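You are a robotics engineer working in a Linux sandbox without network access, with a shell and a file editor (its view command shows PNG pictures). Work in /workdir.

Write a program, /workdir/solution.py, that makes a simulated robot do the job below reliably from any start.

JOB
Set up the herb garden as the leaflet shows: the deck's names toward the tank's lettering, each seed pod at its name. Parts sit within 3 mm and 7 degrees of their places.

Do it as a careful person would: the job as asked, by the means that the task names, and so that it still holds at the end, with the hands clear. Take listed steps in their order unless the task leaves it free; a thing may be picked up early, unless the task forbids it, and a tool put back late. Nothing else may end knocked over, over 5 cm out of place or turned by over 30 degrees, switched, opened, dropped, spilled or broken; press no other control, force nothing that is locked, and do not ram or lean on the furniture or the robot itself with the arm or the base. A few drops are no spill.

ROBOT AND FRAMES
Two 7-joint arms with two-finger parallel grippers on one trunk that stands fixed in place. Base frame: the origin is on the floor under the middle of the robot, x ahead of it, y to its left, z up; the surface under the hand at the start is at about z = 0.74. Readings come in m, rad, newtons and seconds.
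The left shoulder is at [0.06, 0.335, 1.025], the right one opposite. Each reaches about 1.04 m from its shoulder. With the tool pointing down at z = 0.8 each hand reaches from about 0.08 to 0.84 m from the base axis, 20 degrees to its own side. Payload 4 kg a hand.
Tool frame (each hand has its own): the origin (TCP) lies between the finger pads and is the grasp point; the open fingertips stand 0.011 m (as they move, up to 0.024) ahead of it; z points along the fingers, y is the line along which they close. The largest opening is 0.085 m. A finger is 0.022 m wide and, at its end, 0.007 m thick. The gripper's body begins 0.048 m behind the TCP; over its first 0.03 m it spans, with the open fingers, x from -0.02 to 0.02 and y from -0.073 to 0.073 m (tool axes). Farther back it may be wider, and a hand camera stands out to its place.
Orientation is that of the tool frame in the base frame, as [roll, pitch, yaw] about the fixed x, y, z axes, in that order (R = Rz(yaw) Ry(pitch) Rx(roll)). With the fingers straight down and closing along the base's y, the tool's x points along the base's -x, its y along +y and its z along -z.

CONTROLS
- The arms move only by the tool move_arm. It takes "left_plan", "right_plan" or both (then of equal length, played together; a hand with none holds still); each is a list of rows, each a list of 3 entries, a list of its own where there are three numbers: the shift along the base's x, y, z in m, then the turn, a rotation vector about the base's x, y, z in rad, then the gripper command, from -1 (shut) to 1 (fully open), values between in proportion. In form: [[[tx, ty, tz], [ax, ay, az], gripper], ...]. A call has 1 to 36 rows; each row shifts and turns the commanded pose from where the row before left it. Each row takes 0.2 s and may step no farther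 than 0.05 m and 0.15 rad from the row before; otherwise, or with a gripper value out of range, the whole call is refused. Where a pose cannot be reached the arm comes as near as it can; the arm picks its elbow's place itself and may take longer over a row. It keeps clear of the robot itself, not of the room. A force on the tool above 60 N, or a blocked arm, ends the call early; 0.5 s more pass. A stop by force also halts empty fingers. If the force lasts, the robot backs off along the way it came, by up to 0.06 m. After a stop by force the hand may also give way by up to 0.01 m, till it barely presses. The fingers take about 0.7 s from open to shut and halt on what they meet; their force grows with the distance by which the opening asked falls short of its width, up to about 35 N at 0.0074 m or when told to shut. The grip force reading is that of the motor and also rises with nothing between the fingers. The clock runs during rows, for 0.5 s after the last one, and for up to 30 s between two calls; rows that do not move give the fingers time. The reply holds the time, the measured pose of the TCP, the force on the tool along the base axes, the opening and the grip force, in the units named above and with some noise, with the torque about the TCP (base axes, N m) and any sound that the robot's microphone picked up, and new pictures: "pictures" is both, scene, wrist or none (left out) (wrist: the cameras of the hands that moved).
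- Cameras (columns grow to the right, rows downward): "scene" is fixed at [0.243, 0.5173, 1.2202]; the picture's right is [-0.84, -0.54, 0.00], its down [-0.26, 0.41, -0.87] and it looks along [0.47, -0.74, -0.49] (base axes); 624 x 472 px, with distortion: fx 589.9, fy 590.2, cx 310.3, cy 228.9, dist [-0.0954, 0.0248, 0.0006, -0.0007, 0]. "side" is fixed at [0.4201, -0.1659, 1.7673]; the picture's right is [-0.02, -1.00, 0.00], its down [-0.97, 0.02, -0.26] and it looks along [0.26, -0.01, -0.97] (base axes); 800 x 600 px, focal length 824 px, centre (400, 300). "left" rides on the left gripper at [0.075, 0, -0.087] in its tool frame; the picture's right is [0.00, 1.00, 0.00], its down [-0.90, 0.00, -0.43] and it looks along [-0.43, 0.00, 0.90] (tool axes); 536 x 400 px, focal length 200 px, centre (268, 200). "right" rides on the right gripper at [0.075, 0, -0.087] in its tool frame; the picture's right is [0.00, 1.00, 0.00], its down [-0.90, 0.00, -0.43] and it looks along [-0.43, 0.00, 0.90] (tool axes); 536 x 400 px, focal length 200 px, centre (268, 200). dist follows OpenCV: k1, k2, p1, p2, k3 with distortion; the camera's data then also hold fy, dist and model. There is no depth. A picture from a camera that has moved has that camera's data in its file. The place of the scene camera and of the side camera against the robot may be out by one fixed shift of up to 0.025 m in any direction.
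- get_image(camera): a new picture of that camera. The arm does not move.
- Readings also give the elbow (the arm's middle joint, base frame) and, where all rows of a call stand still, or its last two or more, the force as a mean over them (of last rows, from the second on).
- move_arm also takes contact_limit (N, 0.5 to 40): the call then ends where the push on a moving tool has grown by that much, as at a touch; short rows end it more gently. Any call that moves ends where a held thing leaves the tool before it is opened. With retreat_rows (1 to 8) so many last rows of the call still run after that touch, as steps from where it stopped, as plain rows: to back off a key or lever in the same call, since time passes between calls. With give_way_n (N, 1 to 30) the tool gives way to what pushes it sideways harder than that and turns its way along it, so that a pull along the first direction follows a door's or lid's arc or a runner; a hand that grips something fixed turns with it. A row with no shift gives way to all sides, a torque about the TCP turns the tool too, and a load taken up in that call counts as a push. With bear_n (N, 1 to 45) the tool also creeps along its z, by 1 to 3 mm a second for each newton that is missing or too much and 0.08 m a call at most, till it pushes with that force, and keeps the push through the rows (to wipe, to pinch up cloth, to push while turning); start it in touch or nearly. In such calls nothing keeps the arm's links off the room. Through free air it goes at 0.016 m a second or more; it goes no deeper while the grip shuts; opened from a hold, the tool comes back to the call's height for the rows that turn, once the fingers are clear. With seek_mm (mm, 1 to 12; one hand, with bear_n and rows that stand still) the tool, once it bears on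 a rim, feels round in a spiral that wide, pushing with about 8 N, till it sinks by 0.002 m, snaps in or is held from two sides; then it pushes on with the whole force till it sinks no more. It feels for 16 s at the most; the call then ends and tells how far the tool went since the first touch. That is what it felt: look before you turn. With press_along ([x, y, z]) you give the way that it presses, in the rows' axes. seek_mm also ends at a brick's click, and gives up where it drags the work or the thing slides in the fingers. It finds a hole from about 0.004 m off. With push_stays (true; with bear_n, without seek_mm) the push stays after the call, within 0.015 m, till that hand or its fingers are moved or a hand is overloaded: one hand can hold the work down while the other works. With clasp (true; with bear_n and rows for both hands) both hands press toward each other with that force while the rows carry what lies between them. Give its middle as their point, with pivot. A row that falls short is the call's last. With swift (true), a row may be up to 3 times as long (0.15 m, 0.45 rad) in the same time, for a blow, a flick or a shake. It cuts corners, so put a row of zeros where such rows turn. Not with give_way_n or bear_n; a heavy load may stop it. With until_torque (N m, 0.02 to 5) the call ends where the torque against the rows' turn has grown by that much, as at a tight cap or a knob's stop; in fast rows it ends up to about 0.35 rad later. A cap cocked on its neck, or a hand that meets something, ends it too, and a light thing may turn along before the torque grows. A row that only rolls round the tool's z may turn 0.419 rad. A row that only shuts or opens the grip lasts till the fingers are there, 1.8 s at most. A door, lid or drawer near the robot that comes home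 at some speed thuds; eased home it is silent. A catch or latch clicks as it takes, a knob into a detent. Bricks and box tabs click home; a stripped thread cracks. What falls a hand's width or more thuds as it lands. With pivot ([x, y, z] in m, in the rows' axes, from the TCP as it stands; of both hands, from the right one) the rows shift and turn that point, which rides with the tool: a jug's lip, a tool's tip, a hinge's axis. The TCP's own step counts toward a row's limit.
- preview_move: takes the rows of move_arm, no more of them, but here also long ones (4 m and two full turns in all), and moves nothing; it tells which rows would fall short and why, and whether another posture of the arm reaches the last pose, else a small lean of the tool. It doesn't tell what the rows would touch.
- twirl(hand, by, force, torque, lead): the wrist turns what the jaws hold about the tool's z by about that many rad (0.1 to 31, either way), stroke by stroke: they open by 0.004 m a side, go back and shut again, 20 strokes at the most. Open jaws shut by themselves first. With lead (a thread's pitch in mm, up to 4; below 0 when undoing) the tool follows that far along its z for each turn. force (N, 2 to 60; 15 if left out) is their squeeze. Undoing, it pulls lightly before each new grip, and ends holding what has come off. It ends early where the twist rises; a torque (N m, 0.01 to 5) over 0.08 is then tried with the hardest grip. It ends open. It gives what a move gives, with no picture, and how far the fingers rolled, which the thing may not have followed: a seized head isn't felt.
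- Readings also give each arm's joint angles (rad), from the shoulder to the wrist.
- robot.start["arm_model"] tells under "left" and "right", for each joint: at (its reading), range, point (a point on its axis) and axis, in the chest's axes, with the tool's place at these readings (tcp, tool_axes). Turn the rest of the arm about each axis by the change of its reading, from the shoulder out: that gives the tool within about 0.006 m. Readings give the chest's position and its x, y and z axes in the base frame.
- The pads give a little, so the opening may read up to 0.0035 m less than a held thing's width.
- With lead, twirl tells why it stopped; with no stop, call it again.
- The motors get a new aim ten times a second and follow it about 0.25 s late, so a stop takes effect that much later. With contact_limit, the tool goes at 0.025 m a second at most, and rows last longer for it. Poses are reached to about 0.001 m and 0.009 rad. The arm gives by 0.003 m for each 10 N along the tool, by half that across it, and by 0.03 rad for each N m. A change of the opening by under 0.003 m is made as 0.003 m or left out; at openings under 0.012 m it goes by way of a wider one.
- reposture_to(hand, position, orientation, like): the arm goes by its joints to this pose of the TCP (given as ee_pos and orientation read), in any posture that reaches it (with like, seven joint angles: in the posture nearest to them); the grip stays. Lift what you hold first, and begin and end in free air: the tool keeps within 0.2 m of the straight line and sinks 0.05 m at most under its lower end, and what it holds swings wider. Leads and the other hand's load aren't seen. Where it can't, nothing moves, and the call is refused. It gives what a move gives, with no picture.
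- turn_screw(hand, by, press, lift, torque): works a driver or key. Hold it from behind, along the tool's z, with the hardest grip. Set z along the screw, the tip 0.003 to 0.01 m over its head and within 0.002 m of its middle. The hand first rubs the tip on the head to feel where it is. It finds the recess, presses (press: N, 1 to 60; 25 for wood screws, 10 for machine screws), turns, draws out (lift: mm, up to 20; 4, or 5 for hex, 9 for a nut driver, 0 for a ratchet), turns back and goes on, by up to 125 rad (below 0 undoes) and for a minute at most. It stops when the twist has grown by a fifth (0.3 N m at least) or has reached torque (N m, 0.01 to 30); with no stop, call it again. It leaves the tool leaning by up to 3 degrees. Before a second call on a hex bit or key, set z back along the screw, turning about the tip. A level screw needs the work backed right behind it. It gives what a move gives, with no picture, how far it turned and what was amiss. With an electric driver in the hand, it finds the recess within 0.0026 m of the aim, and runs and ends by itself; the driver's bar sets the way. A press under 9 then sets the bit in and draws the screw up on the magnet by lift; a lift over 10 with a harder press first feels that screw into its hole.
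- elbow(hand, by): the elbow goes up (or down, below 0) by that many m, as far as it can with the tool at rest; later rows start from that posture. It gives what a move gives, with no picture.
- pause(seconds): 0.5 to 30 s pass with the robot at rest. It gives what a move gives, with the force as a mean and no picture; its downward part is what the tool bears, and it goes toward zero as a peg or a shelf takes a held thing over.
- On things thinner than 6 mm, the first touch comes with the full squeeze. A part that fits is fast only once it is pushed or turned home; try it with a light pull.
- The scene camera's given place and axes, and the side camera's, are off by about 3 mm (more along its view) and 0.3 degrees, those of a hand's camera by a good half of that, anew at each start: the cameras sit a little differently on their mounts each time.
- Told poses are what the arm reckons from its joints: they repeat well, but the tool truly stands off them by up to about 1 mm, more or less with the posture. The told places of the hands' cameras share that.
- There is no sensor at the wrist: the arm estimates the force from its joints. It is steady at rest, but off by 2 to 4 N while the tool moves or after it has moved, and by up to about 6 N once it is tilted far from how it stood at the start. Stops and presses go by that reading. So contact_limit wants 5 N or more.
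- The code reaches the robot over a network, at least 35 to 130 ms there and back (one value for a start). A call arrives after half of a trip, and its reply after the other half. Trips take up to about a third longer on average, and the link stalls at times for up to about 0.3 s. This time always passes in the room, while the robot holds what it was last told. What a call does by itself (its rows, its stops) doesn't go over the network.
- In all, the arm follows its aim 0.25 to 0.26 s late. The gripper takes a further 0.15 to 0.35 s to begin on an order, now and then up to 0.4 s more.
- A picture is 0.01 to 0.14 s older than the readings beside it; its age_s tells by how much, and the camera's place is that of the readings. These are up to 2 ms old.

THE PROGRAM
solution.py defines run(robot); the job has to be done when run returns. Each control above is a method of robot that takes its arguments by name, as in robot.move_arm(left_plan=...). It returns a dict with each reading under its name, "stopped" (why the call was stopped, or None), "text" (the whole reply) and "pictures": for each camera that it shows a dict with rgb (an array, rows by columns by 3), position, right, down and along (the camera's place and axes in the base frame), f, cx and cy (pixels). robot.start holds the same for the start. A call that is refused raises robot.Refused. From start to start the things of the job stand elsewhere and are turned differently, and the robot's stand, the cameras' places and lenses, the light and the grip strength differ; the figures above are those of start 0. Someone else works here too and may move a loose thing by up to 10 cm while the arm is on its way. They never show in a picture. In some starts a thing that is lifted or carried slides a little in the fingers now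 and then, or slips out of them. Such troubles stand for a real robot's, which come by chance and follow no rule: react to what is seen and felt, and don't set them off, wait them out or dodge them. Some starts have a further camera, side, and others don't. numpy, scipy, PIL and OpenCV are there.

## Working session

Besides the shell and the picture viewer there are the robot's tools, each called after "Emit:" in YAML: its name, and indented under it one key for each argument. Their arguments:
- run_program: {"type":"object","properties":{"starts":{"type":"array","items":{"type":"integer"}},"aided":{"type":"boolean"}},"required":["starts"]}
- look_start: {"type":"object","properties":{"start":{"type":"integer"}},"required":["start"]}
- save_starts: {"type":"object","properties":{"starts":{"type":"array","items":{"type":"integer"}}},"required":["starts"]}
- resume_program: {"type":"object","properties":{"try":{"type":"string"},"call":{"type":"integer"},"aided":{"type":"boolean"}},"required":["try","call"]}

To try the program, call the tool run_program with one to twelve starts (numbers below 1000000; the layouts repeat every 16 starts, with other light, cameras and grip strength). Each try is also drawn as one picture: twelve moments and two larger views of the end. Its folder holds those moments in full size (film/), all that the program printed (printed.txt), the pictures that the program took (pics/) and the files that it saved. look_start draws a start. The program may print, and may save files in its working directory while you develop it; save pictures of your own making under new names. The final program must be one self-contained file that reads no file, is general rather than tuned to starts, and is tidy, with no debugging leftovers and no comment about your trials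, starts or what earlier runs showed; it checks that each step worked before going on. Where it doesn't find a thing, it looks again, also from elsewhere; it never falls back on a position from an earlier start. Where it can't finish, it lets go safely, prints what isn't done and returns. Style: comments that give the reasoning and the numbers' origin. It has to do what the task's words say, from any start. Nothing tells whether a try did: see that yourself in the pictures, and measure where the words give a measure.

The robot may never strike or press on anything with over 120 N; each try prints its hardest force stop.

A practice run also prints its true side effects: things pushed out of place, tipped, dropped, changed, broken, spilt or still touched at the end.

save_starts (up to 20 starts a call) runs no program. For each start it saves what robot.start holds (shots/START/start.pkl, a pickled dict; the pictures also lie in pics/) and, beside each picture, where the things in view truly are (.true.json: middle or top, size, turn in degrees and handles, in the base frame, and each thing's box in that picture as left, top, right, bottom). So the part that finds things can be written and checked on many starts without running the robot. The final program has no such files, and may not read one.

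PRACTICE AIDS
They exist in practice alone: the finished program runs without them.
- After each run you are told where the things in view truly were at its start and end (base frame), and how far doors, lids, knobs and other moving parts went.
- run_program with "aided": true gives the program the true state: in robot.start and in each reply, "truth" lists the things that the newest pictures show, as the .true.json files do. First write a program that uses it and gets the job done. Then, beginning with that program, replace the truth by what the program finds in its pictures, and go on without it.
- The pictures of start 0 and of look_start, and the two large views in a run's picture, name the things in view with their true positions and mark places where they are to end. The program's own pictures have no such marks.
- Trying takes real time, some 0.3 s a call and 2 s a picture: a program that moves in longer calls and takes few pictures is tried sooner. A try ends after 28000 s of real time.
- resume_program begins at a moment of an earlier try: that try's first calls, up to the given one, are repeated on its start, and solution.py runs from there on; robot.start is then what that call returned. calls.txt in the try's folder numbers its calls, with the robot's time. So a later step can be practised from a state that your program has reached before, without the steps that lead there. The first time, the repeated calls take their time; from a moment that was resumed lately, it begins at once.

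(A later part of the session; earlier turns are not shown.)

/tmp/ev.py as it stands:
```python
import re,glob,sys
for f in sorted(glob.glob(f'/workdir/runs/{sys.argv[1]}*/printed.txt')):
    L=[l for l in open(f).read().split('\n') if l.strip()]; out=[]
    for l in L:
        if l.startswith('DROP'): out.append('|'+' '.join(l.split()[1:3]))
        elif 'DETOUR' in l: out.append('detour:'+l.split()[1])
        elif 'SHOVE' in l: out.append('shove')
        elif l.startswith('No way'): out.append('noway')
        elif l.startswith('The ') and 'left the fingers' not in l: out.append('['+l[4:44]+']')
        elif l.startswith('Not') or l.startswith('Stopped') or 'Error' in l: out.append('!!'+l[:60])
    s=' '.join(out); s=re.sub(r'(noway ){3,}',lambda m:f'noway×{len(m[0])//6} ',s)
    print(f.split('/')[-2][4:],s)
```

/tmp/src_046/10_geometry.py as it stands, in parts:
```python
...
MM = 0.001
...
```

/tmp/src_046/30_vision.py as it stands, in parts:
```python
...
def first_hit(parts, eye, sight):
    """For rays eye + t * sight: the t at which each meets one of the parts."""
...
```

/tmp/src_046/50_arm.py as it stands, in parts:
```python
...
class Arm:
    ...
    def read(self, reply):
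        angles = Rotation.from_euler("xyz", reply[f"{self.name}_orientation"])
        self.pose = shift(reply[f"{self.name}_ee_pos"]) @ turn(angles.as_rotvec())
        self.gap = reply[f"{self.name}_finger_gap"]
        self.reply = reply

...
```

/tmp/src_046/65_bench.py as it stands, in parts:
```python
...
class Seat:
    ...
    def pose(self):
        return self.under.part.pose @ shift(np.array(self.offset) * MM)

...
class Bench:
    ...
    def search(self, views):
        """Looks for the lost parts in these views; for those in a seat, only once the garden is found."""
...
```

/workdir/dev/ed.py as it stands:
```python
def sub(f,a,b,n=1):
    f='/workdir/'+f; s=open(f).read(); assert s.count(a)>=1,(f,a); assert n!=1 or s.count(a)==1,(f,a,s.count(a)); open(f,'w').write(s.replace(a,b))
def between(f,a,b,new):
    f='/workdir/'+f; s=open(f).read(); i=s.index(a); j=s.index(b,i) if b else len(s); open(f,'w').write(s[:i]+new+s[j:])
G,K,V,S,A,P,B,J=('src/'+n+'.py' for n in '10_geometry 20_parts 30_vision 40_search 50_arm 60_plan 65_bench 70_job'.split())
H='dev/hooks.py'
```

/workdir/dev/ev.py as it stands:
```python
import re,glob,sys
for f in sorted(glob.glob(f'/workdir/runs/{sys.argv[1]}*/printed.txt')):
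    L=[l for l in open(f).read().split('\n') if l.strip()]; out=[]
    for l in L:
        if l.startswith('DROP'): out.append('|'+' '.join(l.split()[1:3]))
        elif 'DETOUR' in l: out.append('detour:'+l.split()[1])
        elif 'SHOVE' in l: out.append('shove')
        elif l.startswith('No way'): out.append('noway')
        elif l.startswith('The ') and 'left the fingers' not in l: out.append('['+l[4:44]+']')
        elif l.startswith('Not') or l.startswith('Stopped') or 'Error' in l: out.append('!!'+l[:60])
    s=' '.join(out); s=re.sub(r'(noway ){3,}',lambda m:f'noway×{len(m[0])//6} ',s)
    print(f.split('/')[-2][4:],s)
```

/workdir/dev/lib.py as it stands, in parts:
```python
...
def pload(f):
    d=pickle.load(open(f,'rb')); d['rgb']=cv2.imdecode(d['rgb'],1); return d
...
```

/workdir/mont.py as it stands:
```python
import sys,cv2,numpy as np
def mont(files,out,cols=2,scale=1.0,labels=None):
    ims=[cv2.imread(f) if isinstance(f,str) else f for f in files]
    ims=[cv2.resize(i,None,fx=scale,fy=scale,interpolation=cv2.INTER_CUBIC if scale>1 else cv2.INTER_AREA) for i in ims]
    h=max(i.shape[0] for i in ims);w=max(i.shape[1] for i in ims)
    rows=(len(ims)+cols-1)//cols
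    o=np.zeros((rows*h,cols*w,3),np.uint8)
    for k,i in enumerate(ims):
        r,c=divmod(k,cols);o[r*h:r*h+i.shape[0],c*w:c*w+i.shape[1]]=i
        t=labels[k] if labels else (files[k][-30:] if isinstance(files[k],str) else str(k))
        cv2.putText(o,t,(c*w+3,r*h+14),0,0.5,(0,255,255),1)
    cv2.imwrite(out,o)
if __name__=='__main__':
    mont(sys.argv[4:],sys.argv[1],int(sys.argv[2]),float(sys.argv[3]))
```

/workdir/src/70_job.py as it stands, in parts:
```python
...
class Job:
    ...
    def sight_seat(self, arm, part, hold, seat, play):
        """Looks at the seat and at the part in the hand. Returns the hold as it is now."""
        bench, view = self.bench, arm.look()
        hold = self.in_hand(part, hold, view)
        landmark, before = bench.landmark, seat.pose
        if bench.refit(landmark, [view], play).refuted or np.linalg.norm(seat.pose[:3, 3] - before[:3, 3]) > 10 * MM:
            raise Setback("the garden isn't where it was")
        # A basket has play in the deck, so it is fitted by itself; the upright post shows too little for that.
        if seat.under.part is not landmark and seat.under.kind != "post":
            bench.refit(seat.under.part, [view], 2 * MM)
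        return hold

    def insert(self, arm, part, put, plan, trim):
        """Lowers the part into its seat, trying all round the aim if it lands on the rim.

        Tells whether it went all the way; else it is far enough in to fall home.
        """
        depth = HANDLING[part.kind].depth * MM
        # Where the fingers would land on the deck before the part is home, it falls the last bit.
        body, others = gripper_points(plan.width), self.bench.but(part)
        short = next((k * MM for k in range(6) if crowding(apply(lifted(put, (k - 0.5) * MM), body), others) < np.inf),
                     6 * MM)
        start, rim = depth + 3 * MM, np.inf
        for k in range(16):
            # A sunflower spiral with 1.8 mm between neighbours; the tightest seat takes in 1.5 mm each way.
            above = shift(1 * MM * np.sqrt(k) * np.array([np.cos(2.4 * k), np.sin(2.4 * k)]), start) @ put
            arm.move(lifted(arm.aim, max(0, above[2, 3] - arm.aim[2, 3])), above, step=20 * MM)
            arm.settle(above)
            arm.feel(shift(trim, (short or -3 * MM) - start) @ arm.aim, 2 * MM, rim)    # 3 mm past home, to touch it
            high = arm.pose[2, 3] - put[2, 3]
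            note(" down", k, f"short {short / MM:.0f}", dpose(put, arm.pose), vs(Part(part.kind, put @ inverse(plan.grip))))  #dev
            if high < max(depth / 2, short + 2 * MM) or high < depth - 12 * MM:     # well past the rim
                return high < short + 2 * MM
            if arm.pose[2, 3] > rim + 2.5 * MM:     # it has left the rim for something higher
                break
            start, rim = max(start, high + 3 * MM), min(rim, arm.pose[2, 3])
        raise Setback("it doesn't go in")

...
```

View /tmp/m.png

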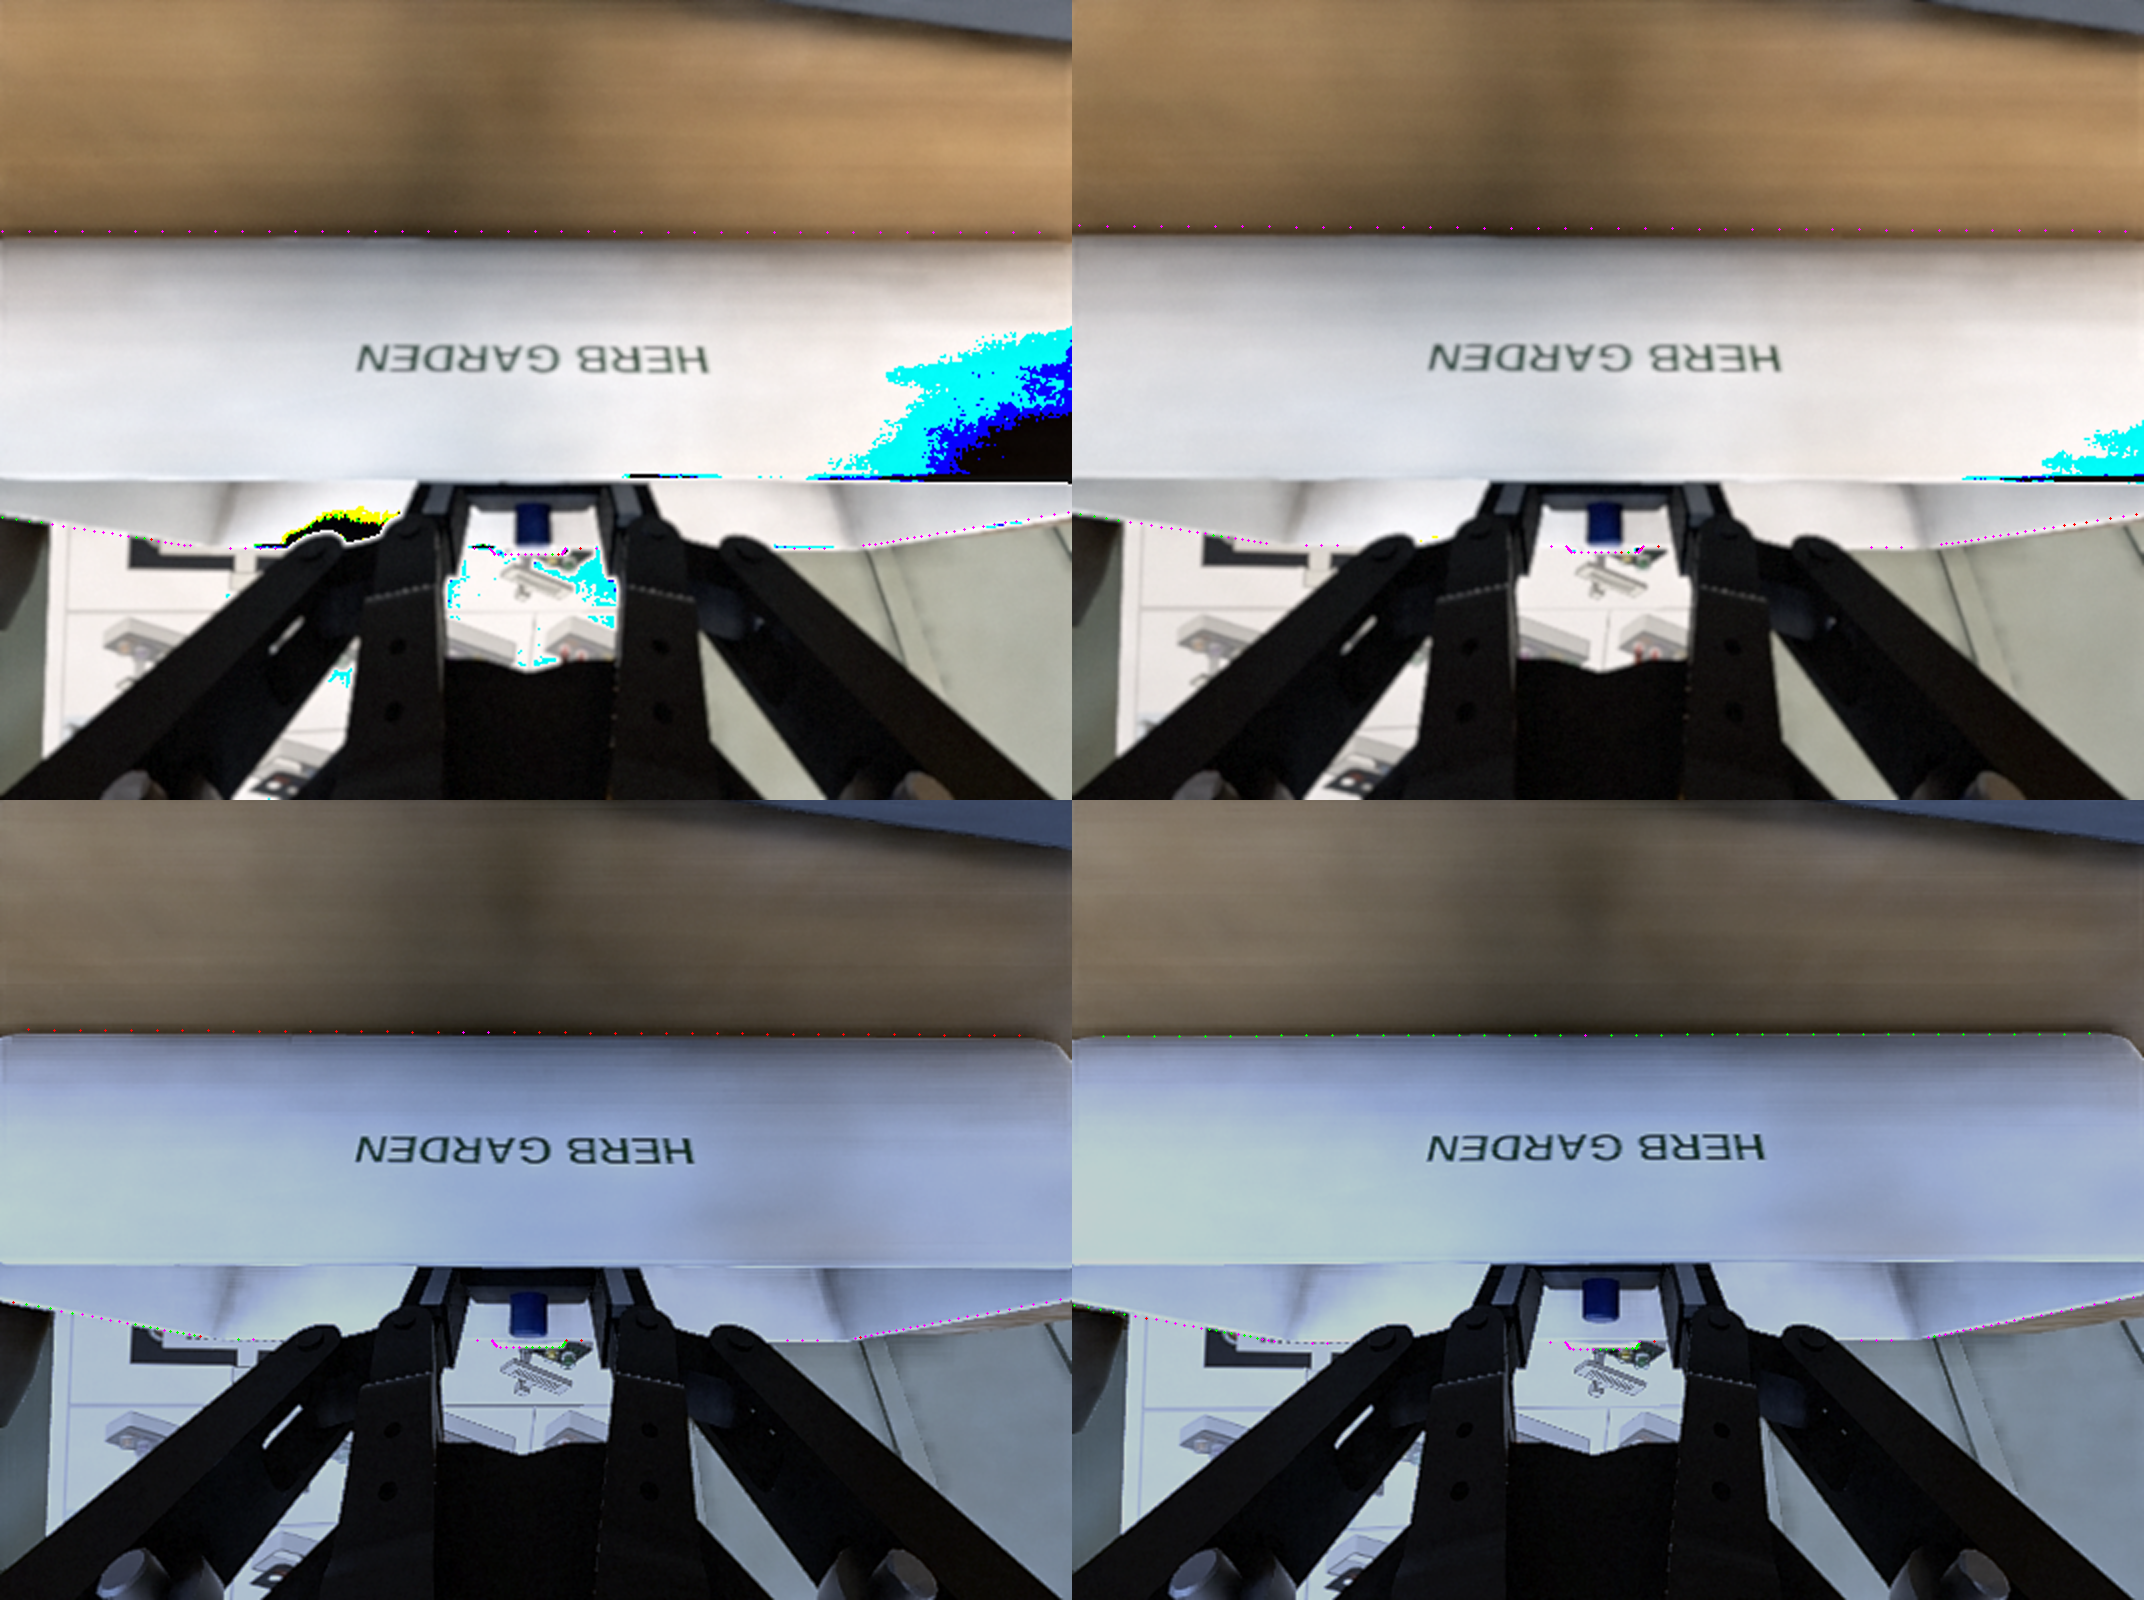

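```bash
cd /workdir && python3 - <<'E'
import sys; sys.path.insert(0,'dev')
from ed import *
sub(J,'''        landmark, before = bench.landmark, seat.pose
''','''        landmark, before = bench.landmark, seat.pose
        if first_hit([landmark], view.eye, (part.middle - view.eye)[None])[0] < 0.9:
            return hold     # the camera of a hand that leans into the tank sees nothing but its wall
''')
sub(J,'''            if arm.pose[2, 3] > rim + 2.5 * MM:''','''            if k and arm.pose[2, 3] < rim - depth / 2:      # so too, but it has slid and hangs lower than thought
                return False
            if arm.pose[2, 3] > rim + 2.5 * MM:''')
E
grep -n 'first_hit' src/*.py; sed -n '/def insert/,/doesn.t go in/p' src/70_job.py; grep -v '^ search\|^$\|^ down [1-9]\|TOUCH' runs/046_start617/printed.txt | tail -60 | cut -c1-200
```

```text
src/30_vision.py:106:def first_hit(parts, eye, sight):
src/30_vision.py:149:            keep &= first_hit(others, view.eye, points + 0.7 * MM * outward - view.eye) > 0.985
src/40_search.py:105:    shown = [view.sample(view.free, view.project(points)) * (first_hit(taken, view.eye, points - view.eye) > 0.98)
src/40_search.py:145:    return max(TABLE_Z, part.middle[2] - first_hit(parts, part.middle, -Z[None])[0])
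src/70_job.py:248:        if first_hit([landmark], view.eye, (part.middle - view.eye)[None])[0] < 0.9:
    def insert(self, arm, part, put, plan, trim):
        """Lowers the part into its seat, trying all round the aim if it lands on the rim.

        Tells whether it went all the way; else it is far enough in to fall home.
        """
        depth = HANDLING[part.kind].depth * MM
        # Where the fingers would land on the deck before the part is home, it falls the last bit.
        body, others = gripper_points(plan.width), self.bench.but(part)
        short = next((k * MM for k in range(6) if crowding(apply(lifted(put, (k - 0.5) * MM), body), others) < np.inf),
                     6 * MM)
        start, rim = depth + 3 * MM, np.inf
        for k in range(16):
            # A sunflower spiral with 1.8 mm between neighbours; the tightest seat takes in 1.5 mm each way.
            above = shift(1 * MM * np.sqrt(k) * np.array([np.cos(2.4 * k), np.sin(2.4 * k)]), start) @ put
            arm.move(lifted(arm.aim, max(0, above[2, 3] - arm.aim[2, 3])), above, step=20 * MM)
            arm.settle(above)
            arm.feel(shift(trim, (short or -3 * MM) - start) @ arm.aim, 2 * MM, rim)    # 3 mm past home, to touch it
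            high = arm.pose[2, 3] - put[2, 3]
            note(" down", k, f"short {short / MM:.0f}", dpose(put, arm.pose), vs(Part(part.kind, put @ inverse(plan.grip))))  #dev
            if high < max(depth / 2, short + 2 * MM) or high < depth - 12 * MM:     # well past the rim
                return high < short + 2 * MM
            if k and arm.pose[2, 3] < rim - depth / 2:      # so too, but it has slid and hangs lower than thought
                return False
            if arm.pose[2, 3] > rim + 2.5 * MM:     # it has left the rim for something higher
                break
            start, rim = max(start, high + 3 * MM), min(rim, arm.pose[2, 3])
        raise Setback("it doesn't go in")
 refit deck m0.86 n36 [-0.1 3.6 0. ][-0. -0.  0.1] <[-2.2 4.4 0.5] yaw -89.6/-90 tilt 0.0/0 z 0.793>
  home 0.00 free 0.00 True False
  (v289)  (v290)  (v291) search dome m0.00 n0  <[-690.  37. -803.8] yaw 0.0/-42 tilt 0.0/0 z 0.804>
 refit deck m0.93 n265 [ 1.2 -4.5 -0. ][-0. 0. 0.] <[-0.9 -0.1 0.5] yaw -89.6/-90 tilt 0.0/0 z 0.793>
  home 1.00 free 1.00 True False
  (v292)  (v293)  (v294) search dome m0.00 n0  <[-690.  37. -803.8] yaw 0.0/-42 tilt 0.0/0 z 0.804>
  (v295)  (v296)  (v297)  (v298)  (v299)  (v300)  (v301)  (v302) search dome m0.00 n0  <[-690.  37. -803.8] yaw 0.0/-42 tilt 0.0/0 z 0.804>
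  (v303)  (v304)  (v305)  (v306)  (v307)  (v308)  (v309)  (v310) search dome m0.00 n0  <[-690.  37. -803.8] yaw 0.0/-42 tilt 0.0/0 z 0.804>
No way was found to take the dome to its place.
  (v311)  (v312)  (v313) search dome m0.00 n0  <[-690.  37. -803.8] yaw 0.0/-42 tilt 0.0/0 z 0.804>
  (v314)  (v315)  (v316) search dome m0.00 n0  <[-690.  37. -803.8] yaw 0.0/-42 tilt 0.0/0 z 0.804>
  (v317)  (v318)  (v319)  (v320)  (v321)  (v322)  (v323)  (v324) search dome m0.00 n0  <[-690.  37. -803.8] yaw 0.0/-42 tilt 0.0/0 z 0.804>
  (v325)  (v326)  (v327)  (v328)  (v329)  (v330)  (v331)  (v332) search dome m0.00 n0  <[-690.  37. -803.8] yaw 0.0/-42 tilt 0.0/0 z 0.804>
No way was found to take the dome to its place.
  (v333)  (v334)  (v335) search dome m0.00 n0  <[-690.  37. -803.8] yaw 0.0/-42 tilt 0.0/0 z 0.804>
  (v336)  (v337)  (v338) search dome m0.00 n0  <[-690.  37. -803.8] yaw 0.0/-42 tilt 0.0/0 z 0.804>
  (v339)  (v340)  (v341)  (v342)  (v343)  (v344)  (v345)  (v346) search dome m0.00 n0  <[-690.  37. -803.8] yaw 0.0/-42 tilt 0.0/0 z 0.804>
  (v347)  (v348)  (v349)  (v350)  (v351)  (v352)  (v353)  (v354) search dome m0.00 n0  <[-690.  37. -803.8] yaw 0.0/-42 tilt 0.0/0 z 0.804>
No way was found to take the dome to its place.
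  (v355)  (v356)  (v357) search dome m0.00 n0  <[-690.  37. -803.8] yaw 0.0/-42 tilt 0.0/0 z 0.804>
  (v358)  (v359)  (v360) search dome m0.00 n0  <[-690.  37. -803.8] yaw 0.0/-42 tilt 0.0/0 z 0.804>
  (v361)  (v362)  (v363)  (v364)  (v365)  (v366)  (v367)  (v368) search dome m0.00 n0  <[-690.  37. -803.8] yaw 0.0/-42 tilt 0.0/0 z 0.804>
  (v369)  (v370)  (v371)  (v372)  (v373)  (v374)  (v375)  (v376) search dome m0.00 n0  <[-690.  37. -803.8] yaw 0.0/-42 tilt 0.0/0 z 0.804>
No way was found to take the dome to its place.
  (v377)  (v378)  (v379) search dome m0.00 n0  <[-690.  37. -803.8] yaw 0.0/-42 tilt 0.0/0 z 0.804>
  (v380)  (v381)  (v382) search dome m0.00 n0  <[-690.  37. -803.8] yaw 0.0/-42 tilt 0.0/0 z 0.804>
  (v383)  (v384)  (v385)  (v386)  (v387)  (v388)  (v389)  (v390) search dome m0.00 n0  <[-690.  37. -803.8] yaw 0.0/-42 tilt 0.0/0 z 0.804>
  (v391)  (v392)  (v393)  (v394)  (v395)  (v396)  (v397)  (v398) search dome m0.00 n0  <[-690.  37. -803.8] yaw 0.0/-42 tilt 0.0/0 z 0.804>
No way was found to take the dome to its place.
  (v399)  (v400)  (v401) search dome m0.00 n0  <[-690.  37. -803.8] yaw 0.0/-42 tilt 0.0/0 z 0.804>
  (v402)  (v403)  (v404) search dome m0.00 n0  <[-690.  37. -803.8] yaw 0.0/-42 tilt 0.0/0 z 0.804>
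  (v405)  (v406)  (v407)  (v408)  (v409)  (v410)  (v411)  (v412) search dome m0.00 n0  <[-690.  37. -803.8] yaw 0.0/-42 tilt 0.0/0 z 0.804>
  (v413)  (v414)  (v415)  (v416)  (v417)  (v418)  (v419)  (v420) search dome m0.00 n0  <[-690.  37. -803.8] yaw 0.0/-42 tilt 0.0/0 z 0.804>
No way was found to take the dome to its place.
  (v421)  (v422)  (v423) search dome m0.00 n0  <[-690.  37. -803.8] yaw 0.0/-42 tilt 0.0/0 z 0.804>
  (v424)  (v425)  (v426) search dome m0.00 n0  <[-690.  37. -803.8] yaw 0.0/-42 tilt 0.0/0 z 0.804>
  (v427)  (v428)  (v429)  (v430)  (v431)  (v432)  (v433)  (v434) search dome m0.00 n0  <[-690.  37. -803.8] yaw 0.0/-42 tilt 0.0/0 z 0.804>
  (v435)  (v436)  (v437)  (v438)  (v439)  (v440)  (v441)  (v442) search dome m0.00 n0  <[-690.  37. -803.8] yaw 0.0/-42 tilt 0.0/0 z 0.804>
No way was found to take the dome to its place.
  (v443)  (v444)  (v445) search dome m0.00 n0  <[-690.  37. -803.8] yaw 0.0/-42 tilt 0.0/0 z 0.804>
  (v446)  (v447)  (v448) search dome m0.00 n0  <[-690.  37. -803.8] yaw 0.0/-42 tilt 0.0/0 z 0.804>
  (v449)  (v450)  (v451)  (v452)  (v453)  (v454)  (v455)  (v456) search dome m0.00 n0  <[-690.  37. -803.8] yaw 0.0/-42 tilt 0.0/0 z 0.804>
  (v457)  (v458)  (v459)  (v460)  (v461)  (v462)  (v463)  (v464) search dome m0.00 n0  <[-690.  37. -803.8] yaw 0.0/-42 tilt 0.0/0 z 0.804>
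No way was found to take the dome to its place.
  (v465)  (v466)  (v467) search dome m0.00 n0  <[-690.  37. -803.8] yaw 0.0/-42 tilt 0.0/0 z 0.804>
  (v468)  (v469)  (v470) search dome m0.00 n0  <[-690.  37. -803.8] yaw 0.0/-42 tilt 0.0/0 z 0.804>
  (v471)  (v472)  (v473)  (v474)  (v475)  (v476)  (v477)  (v478) search dome m0.00 n0  <[-690.  37. -803.8] yaw 0.0/-42 tilt 0.0/0 z 0.804>
  (v479)  (v480)  (v481)  (v482)  (v483)  (v484)  (v485)  (v486) search dome m0.00 n0  <[-690.  37. -803.8] yaw 0.0/-42 tilt 0.0/0 z 0.804>
No way was found to take the dome to its place.
  (v487)  (v488)  (v489) search dome m0.00 n0  <[-690.  37. -803.8] yaw 0.0/-42 tilt 0.0/0 z 0.804>
  (v490)  (v491)  (v492) search dome m0.00 n0  <[-690.  37. -803.8] yaw 0.0/-42 tilt 0.0/0 z 0.804>
  (v493)  (v494)  (v495)  (v496)  (v497)  (v498)  (v499)  (v500) search dome m0.00 n0  <[-690.  37. -803.8] yaw 0.0/-42 tilt 0.0/0 z 0.804>
  (v501)  (v502)  (v503)  (v504)  (v505)  (v506)  (v507)  (v508) search dome m0.00 n0  <[-690.  37. -803.8] yaw 0.0/-42 tilt 0.0/0 z 0.804>
No way was found to take the dome to its place.
  (v509)  (v510)  (v511) search dome m0.00 n0  <[-690.  37. -803.8] yaw 0.0/-42 tilt 0.0/0 z 0.804>
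  (v512)  (v513)  (v514) search dome m0.00 n0  <[-690.  37. -803.8] yaw 0.0/-42 tilt 0.0/0 z 0.804>
  (v515)  (v516)  (v517)  (v518)  (v519)  (v520)  (v521)  (v522) search dome m0.00 n0  <[-690.  37. -803.8] yaw 0.0/-42 tilt 0.0/0 z 0.804>
  (v523)  (v524)  (v525)  (v526)  (v527)  (v528)  (v529)  (v530) search dome m0.00 n0  <[-690.  37. -803.8] yaw 0.0/-42 tilt 0.0/0 z 0.804>
Not found: dome
Not in place: dome, post, hood
```

```bash
cd /workdir && python3 dev/ev.py 046; grep -v '^$\|^ down [1-9]\|TOUCH' runs/046_start617/printed.txt | grep -n 'DROP' ; grep -v '^$\|^ down [1-9]\|TOUCH' runs/046_start617/printed.txt | awk '/DROP dome/{f=1} f' | head -70 | cut -c1-200; ls runs/046_start617/film
```

```text
start607 |deck descent |basket travel detour:basket |post travel noway×10 !!Not found: post !!Not in place: post, hood
start610 detour:pump noway×10 !!Not in place: pump, deck, basket, basket, basket, basket, ba
start611 [basket: it isn't between the fingers.] |post travel detour:post |hood travel [garden is set up.]
start615 |pump descent |deck travel |dome travel |hood travel [garden is set up.]
start616 |pump travel [basket: it isn't between the fingers.] |dome travel detour:dome |hood descent noway×10 !!Not found: hood !!Not in place: hood
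start617 |pump travel |basket descent |chive travel |dome travel [dome: it met something on the way down.] [basket doesn't show well; it was felt to] [dome: it met something on the way down.] [basket doesn't show well; it was felt to] [dome: it isn't between the fingers.] [dome: it doesn't go in.] [basket doesn't show well; it was felt to] |dome descent noway×10 !!Not found: dome !!Not in place: dome, post, hood
26:DROP pump travel 3 9
76:DROP basket descent 2 8
122:DROP chive travel 4 9
158:DROP dome travel 6 9
355:DROP dome descent 5 9
DROP dome travel 6 9
The dome: it left the fingers.
 SETBACK <[117.  17.6  0.1] yaw 75.0/-117 tilt 0.0/0 z 0.74>
  (v077)  (v078)  (v079) refit deck m0.95 n243 [ 0. 0. -0.][-0. 0. -0.] <[ 0.1 -0.1 0.5] yaw -89.7/-90 tilt 0.0/0 z 0.793>
 search deck m0.95 n243 seated <[ 0.1 -0.1 0.5] yaw -89.7/-90 tilt 0.0/0 z 0.793>
 refit deck m0.95 n243 [ 0. 0. -0.][-0. 0. -0.] <[ 0.1 -0.1 0.5] yaw -89.7/-90 tilt 0.0/0 z 0.793>
  home 0.21 free 0.22 False False
 search dome m0.00 n0 seated <[-603.  340. -739.9] yaw 0.0/-117 tilt 0.0/0 z 0.74>
  (v080)  (v081)  (v082) refit deck m0.96 n242 [ 0.1 -0.2 0. ][-0. 0. 0.] <[ 0.2 -0.3 0.5] yaw -89.7/-90 tilt 0.0/0 z 0.793>
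  home 0.14 free 0.22 False False
 search dome m0.00 n0 seated <[-603.  340. -739.9] yaw 0.0/-117 tilt 0.0/0 z 0.74>
  (v083)  (v084)  (v085)  (v086)  (v087)  (v088)  (v089)  (v090) refit deck m0.87 n266 [0.3 0.3 0. ][-0.  0. -0.4] <[0.5 0. 0.5] yaw -90.1/-90 tilt 0.0/0 z 0.793>
  home 0.09 free 0.18 False False
 search dome m0.00 n0 seated <[-603.  340. -739.9] yaw 0.0/-117 tilt 0.0/0 z 0.74>
  (v091)  (v092)  (v093)  (v094)  (v095)  (v096)  (v097)  (v098) refit deck m0.78 n209 [ 0.2 -0.4 0. ][-0.  0. -0.2] <[ 0.7 -0.4 0.5] yaw -90.3/-90 tilt 0.0/0 z 0.793>
  home 0.02 free 0.10 False False
 search dome m0.00 n0 seated <[-603.  340. -739.9] yaw 0.0/-117 tilt 0.0/0 z 0.74>
== dome  right cost 0.7 az 30 lean 6 tw 24 st 0.624 -> az 60 lean 6 tw 20 st 0.685 871.5
  (v099) refit dome m1.00 n36 [-0.1 -0.4 -0. ][ 0. -0. 0.] <[-0.8 0.3 0.1] yaw 30.0/-73 tilt 0.0/0 z 0.74>
  (v100) refit dome m1.00 n36 [ 0.1 -0.3 -0. ][ 0. -0. 0.] <[-0.7 0.  0.1] yaw 30.0/-73 tilt 0.0/0 z 0.74>
 gap 0.0424 8.2
  (v101) held dome m0.67 n22 [0.2 0. 0.3][-0.  0.2 -0. ] <[-0.7 -0.3 -0.7] yaw 60.0/-42 tilt 0.0/0 z 0.849> was <[-0.8 -0.5 -0.4] yaw 60.0/-42 tilt 0.2/0 z 0.849>
 refit deck m0.85 n125 [-0.7 0.4 -0. ][-0. -0.  0.6] <[-0.  0.  0.5] yaw -89.7/-90 tilt 0.0/0 z 0.793>
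 refit basket m0.90 n30 [ 0.1 0.4 -0. ][ 0. -0. -0.] <[-0.9 1.1 0.1] yaw -59.4/-150 tilt 0.0/0 z 0.776>
  (v102) held dome m0.76 n22 [ 0.1 -0.  0.6][-0.  0.2 -0. ] <[-1.1 -0.5 -1.1] yaw 60.3/-42 tilt 0.3/0 z 0.821> was <[-1.1 -0.6 -0.5] yaw 60.3/-42 tilt 0.1/0 z 0.821>
 refit deck m0.79 n108 [-0.1 -0.1 -0. ][-0. -0. -0.] <[-0.1 -0.1 0.5] yaw -89.7/-90 tilt 0.0/0 z 0.793>
 refit basket m0.85 n11 [ 0.3 0.9 -0. ][-0. 0. -0.] <[-0.6 1.9 0.1] yaw -59.4/-150 tilt 0.0/0 z 0.776>
 down 0 short 0 [ 0.6 -0.2 0.1][-0.3 -0.2 0. ] <[-0.9 0.2 0.5] yaw 60.0/-42 tilt 0.1/0 z 0.804>
  (v103) refit dome m0.92 n36 [ 0.5 -0.1 -0. ][ 0. -0. 0.] <[-0.5 -0.1 0.1] yaw 60.0/-42 tilt 0.0/0 z 0.804>
  (v104)  (v105)  (v106) search dome m0.00 n0  <[-603.  340. -739.9] yaw 0.0/-117 tilt 0.0/0 z 0.74>
  (v107)  (v108)  (v109) search dome m0.00 n0  <[-603.  340. -739.9] yaw 0.0/-117 tilt 0.0/0 z 0.74>
  (v110)  (v111)  (v112)  (v113)  (v114)  (v115)  (v116)  (v117) search dome m0.00 n0  <[-603.  340. -739.9] yaw 0.0/-117 tilt 0.0/0 z 0.74>
  (v118)  (v119)  (v120)  (v121)  (v122)  (v123)  (v124)  (v125) search dome m0.00 n0  <[-603.  340. -739.9] yaw 0.0/-117 tilt 0.0/0 z 0.74>
== dome  right cost 0.6 az 45 lean 6 tw 41 st 0.556 -> az 75 lean 6 tw 39 st 0.670 1116.8
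  (v126) refit dome m1.00 n36 [ 0. -0.4 -0. ][ 0. -0. 0.] <[0. 0.6 0.1] yaw 45.0/-81 tilt 0.0/0 z 0.74>
  (v127) refit dome m1.00 n36 [ 0.1 -0.2 -0. ][ 0. -0. 0.] <[0.1 0.4 0.1] yaw 45.0/-81 tilt 0.0/0 z 0.74>
 gap 0.0424 8.3
  (v128) held dome m0.74 n22 [0.1 0. 0.3][0. 0.3 0. ] <[-0.5 0.5 -0.8] yaw 75.2/-51 tilt 0.1/0 z 0.857> was <[-0.5 0.4 -0.5] yaw 75.2/-51 tilt 0.2/0 z 0.857>
 refit deck m0.96 n191 [ 0.1 -0. -0. ][-0. -0. -0.] <[ 0. -0.1 0.5] yaw -89.7/-90 tilt 0.0/0 z 0.793>
 refit basket m0.47 n27 [-0.6 -1.6 0. ][ 0. -0. -0.] <[-0.8 -1.7 0.1] yaw 75.0/-61 tilt 0.0/0 z 0.776>
The dome: it met something on the way down.
 SETBACK <[-0.5 1.4 21.5] yaw 75.2/-53 tilt 0.2/6 z 0.833>
  (v129)  (v130)  (v131) refit deck m0.96 n253 [-0. 0. 0.][-0. 0. 0.] <[ 0.1 -0.1 0.5] yaw -89.8/-90 tilt 0.0/0 z 0.793>
 search deck m0.96 n253 seated <[ 0.1 -0.1 0.5] yaw -89.8/-90 tilt 0.0/0 z 0.793>
 refit deck m0.96 n253 [-0. 0. 0.][-0. 0. -0.] <[ 0.1 -0.1 0.5] yaw -89.8/-90 tilt 0.0/0 z 0.793>
  home 0.13 free 0.19 False True
 search basket m0.00 n0 seated <[-692.  37. -775.9] yaw 0.0/-150 tilt 0.0/0 z 0.776>
 search dome m0.00 n0  <[-603.  340. -739.9] yaw 0.0/-117 tilt 0.0/0 z 0.74>
 search dome m0.00 n0  <[-603.  340. -739.9] yaw 0.0/-117 tilt 0.0/0 z 0.74>
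  (v132)  (v133)  (v134) refit deck m0.73 n56 [-1.2 1.7 -0. ][-0.  0. -0.1] <[-1.1 1.6 0.5] yaw -89.8/-90 tilt 0.0/0 z 0.793>
  home 0.00 free 0.00 True True
 search basket m0.00 n0 seated <[-692.  37. -775.9] yaw 0.0/-150 tilt 0.0/0 z 0.776>
 search dome m1.00 n36  <[-0. -0.1 0.1] yaw 0.0/-83 tilt 0.0/0 z 0.74>
 search dome m0.00 n0  <[-603.  340. -739.9] yaw 0.0/-117 tilt 0.0/0 z 0.74>
  (v135)  (v136)  (v137) refit deck m0.97 n242 [ 0.9 -1.7 0. ][0. 0. 0.1] <[-0.1 -0.2 0.5] yaw -89.7/-90 tilt 0.0/0 z 0.793>
  home 0.16 free 0.21 False True
 search basket m0.00 n0 seated <[-692.  37. -775.9] yaw 0.0/-150 tilt 0.0/0 z 0.776>
 search dome m0.00 n0  <[-603.  340. -739.9] yaw 0.0/-117 tilt 0.0/0 z 0.74>
  (v138)  (v139)  (v140) refit deck m0.81 n59 [-0.9 1.2 -0. ][-0. 0. -0.] <[-1.  1.  0.5] yaw -89.8/-90 tilt 0.0/0 z 0.793>
  home 0.00 free 0.00 True True
 search basket m0.00 n0 seated <[-692.  37. -775.9] yaw 0.0/-150 tilt 0.0/0 z 0.776>
 search dome m0.00 n0  <[-603.  340. -739.9] yaw 0.0/-117 tilt 0.0/0 z 0.74>
  (v141)  (v142)  (v143) refit deck m0.97 n241 [ 1. -1.1 -0. ][0. 0. 0.] <[-0.1 -0.1 0.5] yaw -89.7/-90 tilt 0.0/0 z 0.793>
  home 0.15 free 0.21 False True
 search basket m0.00 n0 seated <[-692.  37. -775.9] yaw 0.0/-150 tilt 0.0/0 z 0.776>
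 search dome m0.00 n0  <[-603.  340. -739.9] yaw 0.0/-117 tilt 0.0/0 z 0.74>
  (v144)  (v145)  (v146)  (v147)  (v148)  (v149)  (v150)  (v151) refit deck m0.88 n264 [ 0.6 -0.1 0. ][ 0.  0. -0.3] <[ 0.6 -0.1 0.5] yaw -90.1/-90 tilt 0.0/0 z 0.793>
  home 0.25 free 0.24 False True
 search basket m0.00 n0 seated <[-692.  37. -775.9] yaw 0.0/-150 tilt 0.0/0 z 0.776>
 search dome m0.00 n0  <[-603.  340. -739.9] yaw 0.0/-117 tilt 0.0/0 z 0.74>
00_0s.png
01_80s.png
02_238s.png
03_380s.png
04_730s.png
05_1235s.png
06_1742s.png
07_2419s.png
08_3373s.png
09_3936s.png
10_4627s.png
11_5229s.png
```

```bash
cd /workdir && python3 - <<'E'
import glob,re
n=0
for f in sorted(glob.glob('runs/0[2-4]*/printed.txt')):
    L=[l for l in open(f).read().split('\n') if l.strip()]
    if not any(l.startswith('==') for l in L): continue
    n+=1
    for i,l in enumerate(L):
        if 'held thing left' in l:
            j=max(k for k in range(i) if L[k].startswith('=='))
            seg=L[j:i]
            if any('DROP' in s for s in seg): continue
            ph=sum('held ' in s for s in seg)
            sb=next((s for s in L[i:i+4] if 'SETBACK' in s),'')
            print(f.split('/')[1],L[j].split()[1],'phase',ph,re.search(r'row \d+',l)[0],sb[9:70], '|',L[-1][:30])
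print(n)
E
```

```text
020_start112 dome phase 0 row 1  | The garden is set up.
020_start113 hood phase 0 row 5 [605.7 -603.4 740.0 | 0.0 -0.0 -158.3] | The garden is set up.
020_start117 basil phase 1 row 10 <[-129. -194.  101.7] yaw -0.3/-78 tilt 0.1/0 z 0.74> | The garden is set up.
020_start117 chive phase 1 row 5 <[-59.4 -35.2 112.6] yaw 45.1/-88 tilt 0.2/0 z 0.74> | The garden is set up.
020_start119 dome phase 0 row 1  | The garden is set up.
020_start119 dome phase 1 row 4 <[-1.1 0.1 0.2] yaw 60.0/-96 tilt 0.0/0 z 0.74> | The garden is set up.
020_start121 basil phase 1 row 8 <[-111.6 -151.4 112.6] yaw 15.4/-46 tilt 0.2/87 z 0.738> | The garden is set up.
020_start122 dill phase 0 row 4 <[ 0.4 -0.1 -0.1] yaw 45.0/-102 tilt 0.0/0 z 0.74> | The garden is set up.
020_start122 post phase 0 row 7 <[-26.2 -25.4 -0. ] yaw 177.5/-175 tilt 90.0/90 z 0.74> | The garden is set up.
021_start104 deck phase 0 row 5 <[0.7 3.2 0.5] yaw -91.3/-91 tilt 0.0/0 z 0.74> | The garden is set up.
021_start123 dome phase 0 row 7 <[ 92.8 -42.1 -4.8] yaw 75.0/-137 tilt 0.0/165 z 0.737> | The garden is set up.
034_start501 dome phase 0 row 1  | The garden is set up.
036_start114 dome phase 0 row 6 <[-2.5 -2.  0.2] yaw 60.0/-101 tilt 0.0/0 z 0.74> | The garden is set up.
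036_start207 dome phase 0 row 6 <[ 44. -28.8 -1.8] yaw 30.0/74 tilt 0.0/170 z 0.737> | The garden is set up.
036_start513 dome phase 2 row 6  | The garden is set up.
036_start514 dome phase 0 row 7 <[ 41.9 -129.9  0.1] yaw 30.0/-112 tilt 0.0/180 z 0.74> | The garden is set up.
036_start7 deck phase 0 row 5 <[ 4.2 -3.7 0.5] yaw -79.6/-78 tilt 0.0/0 z 0.74> | The garden is set up.
041_start526 pump phase 0 row 7 <[-135.8  73.5  -1.5] yaw -55.8/-70 tilt 0.0/90 z 0.744> | Not in place: pump, deck, bask
043_start526 dill phase 0 row 9 <[-136.5 -163.1  12.9] yaw 60.0/-14 tilt 0.0/87 z 0.736> | The garden is set up.
044_start600 dome phase 0 row 1  | The garden is set up.
044_start600 dome phase 0 row 1  | The garden is set up.
044_start605 dome phase 0 row 1 <[ -1.5  0.5 -11.9] yaw 15.0/-61 tilt 0.0/0 z 0.751> | The garden is set up.
044_start605 dome phase 1 row 1 <[ -1.5  0.5 -11.9] yaw 15.0/-61 tilt 0.0/0 z 0.751> | The garden is set up.
045_start609 dome phase 0 row 3  | The garden is set up.
045_start613 post phase 0 row 7 <[-0.2 2.4 -4. ] yaw -173.0/8 tilt 90.0/90 z 0.74> | The garden is set up.
045_start614 dome phase 0 row 1 <[ -0.5 -0.2 -13.8] yaw 15.0/-101 tilt 0.0/0 z 0.754> | Not in place: hood
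046_start610 pump phase 0 row 7 <[-148.8 128.2  3.5] yaw -110.3/-77 tilt 0.0/90 z 0.744> | Not in place: pump, deck, bask
046_start610 pump phase 1 row 6 <[24.9 34.9 83.8] yaw 92.3/-174 tilt 0.5/94 z 0.743> | Not in place: pump, deck, bask
046_start611 basket phase 0 row 6 <[-13.8  1.4  0.1] yaw -15.0/-94 tilt 0.0/0 z 0.74> | The garden is set up.
046_start615 dome phase 0 row 3 <[ -0.6  -0.6 -124.9] yaw 75.0/-83 tilt 0.0/0 z 0.865> | The garden is set up.
047_start610 chive phase 0 row 7 <[-91.8 -76.1 -0.1] yaw 60.0/-60 tilt 0.0/0 z 0.74> | The garden is set up.
66
```

```bash
cd /workdir && cat > /tmp/d2.py <<'E'
import sys; sys.path.insert(0,'/workdir/dev')
from lib import *
run='/workdir/runs/046_start617'
ims=[]
for k in (77,78,79):
    d=pload(f'{run}/v{k:03d}.pkl')
    ims.append(cv2.resize(d['rgb'][40:280,130:410,::-1],None,fx=2,fy=2,interpolation=cv2.INTER_CUBIC))
for t in d['truth']:
    if 'dome' in str(t): print(t)
cv2.imwrite('/tmp/m.png',np.hstack(ims))
E
python3 /tmp/d2.py | cut -c1-300
```

```text
{'name': 'grow dome', 'centre': [0.603, -0.34, 0.758], 'size': [0.044, 0.044, 0.037], 'yaw': -117.0, 'tilt': 0, 'foot_top_z': [0.74, 0.777]}
{'name': 'grow dome', 'centre': [0.62, -0.441, 0.758], 'size': [0.044, 0.044, 0.037], 'yaw': -81.0, 'tilt': 0, 'foot_top_z': [0.74, 0.777]}
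{'name': 'grow dome', 'centre': [0.691, -0.093, 0.822], 'size': [0.044, 0.044, 0.037], 'yaw': -112.0, 'tilt': 0, 'foot_top_z': [0.804, 0.841]}
{'name': 'grow dome', 'centre': [0.697, -0.44, 0.758], 'size': [0.044, 0.044, 0.037], 'yaw': -73.0, 'tilt': 0, 'foot_top_z': [0.74, 0.777]}
```

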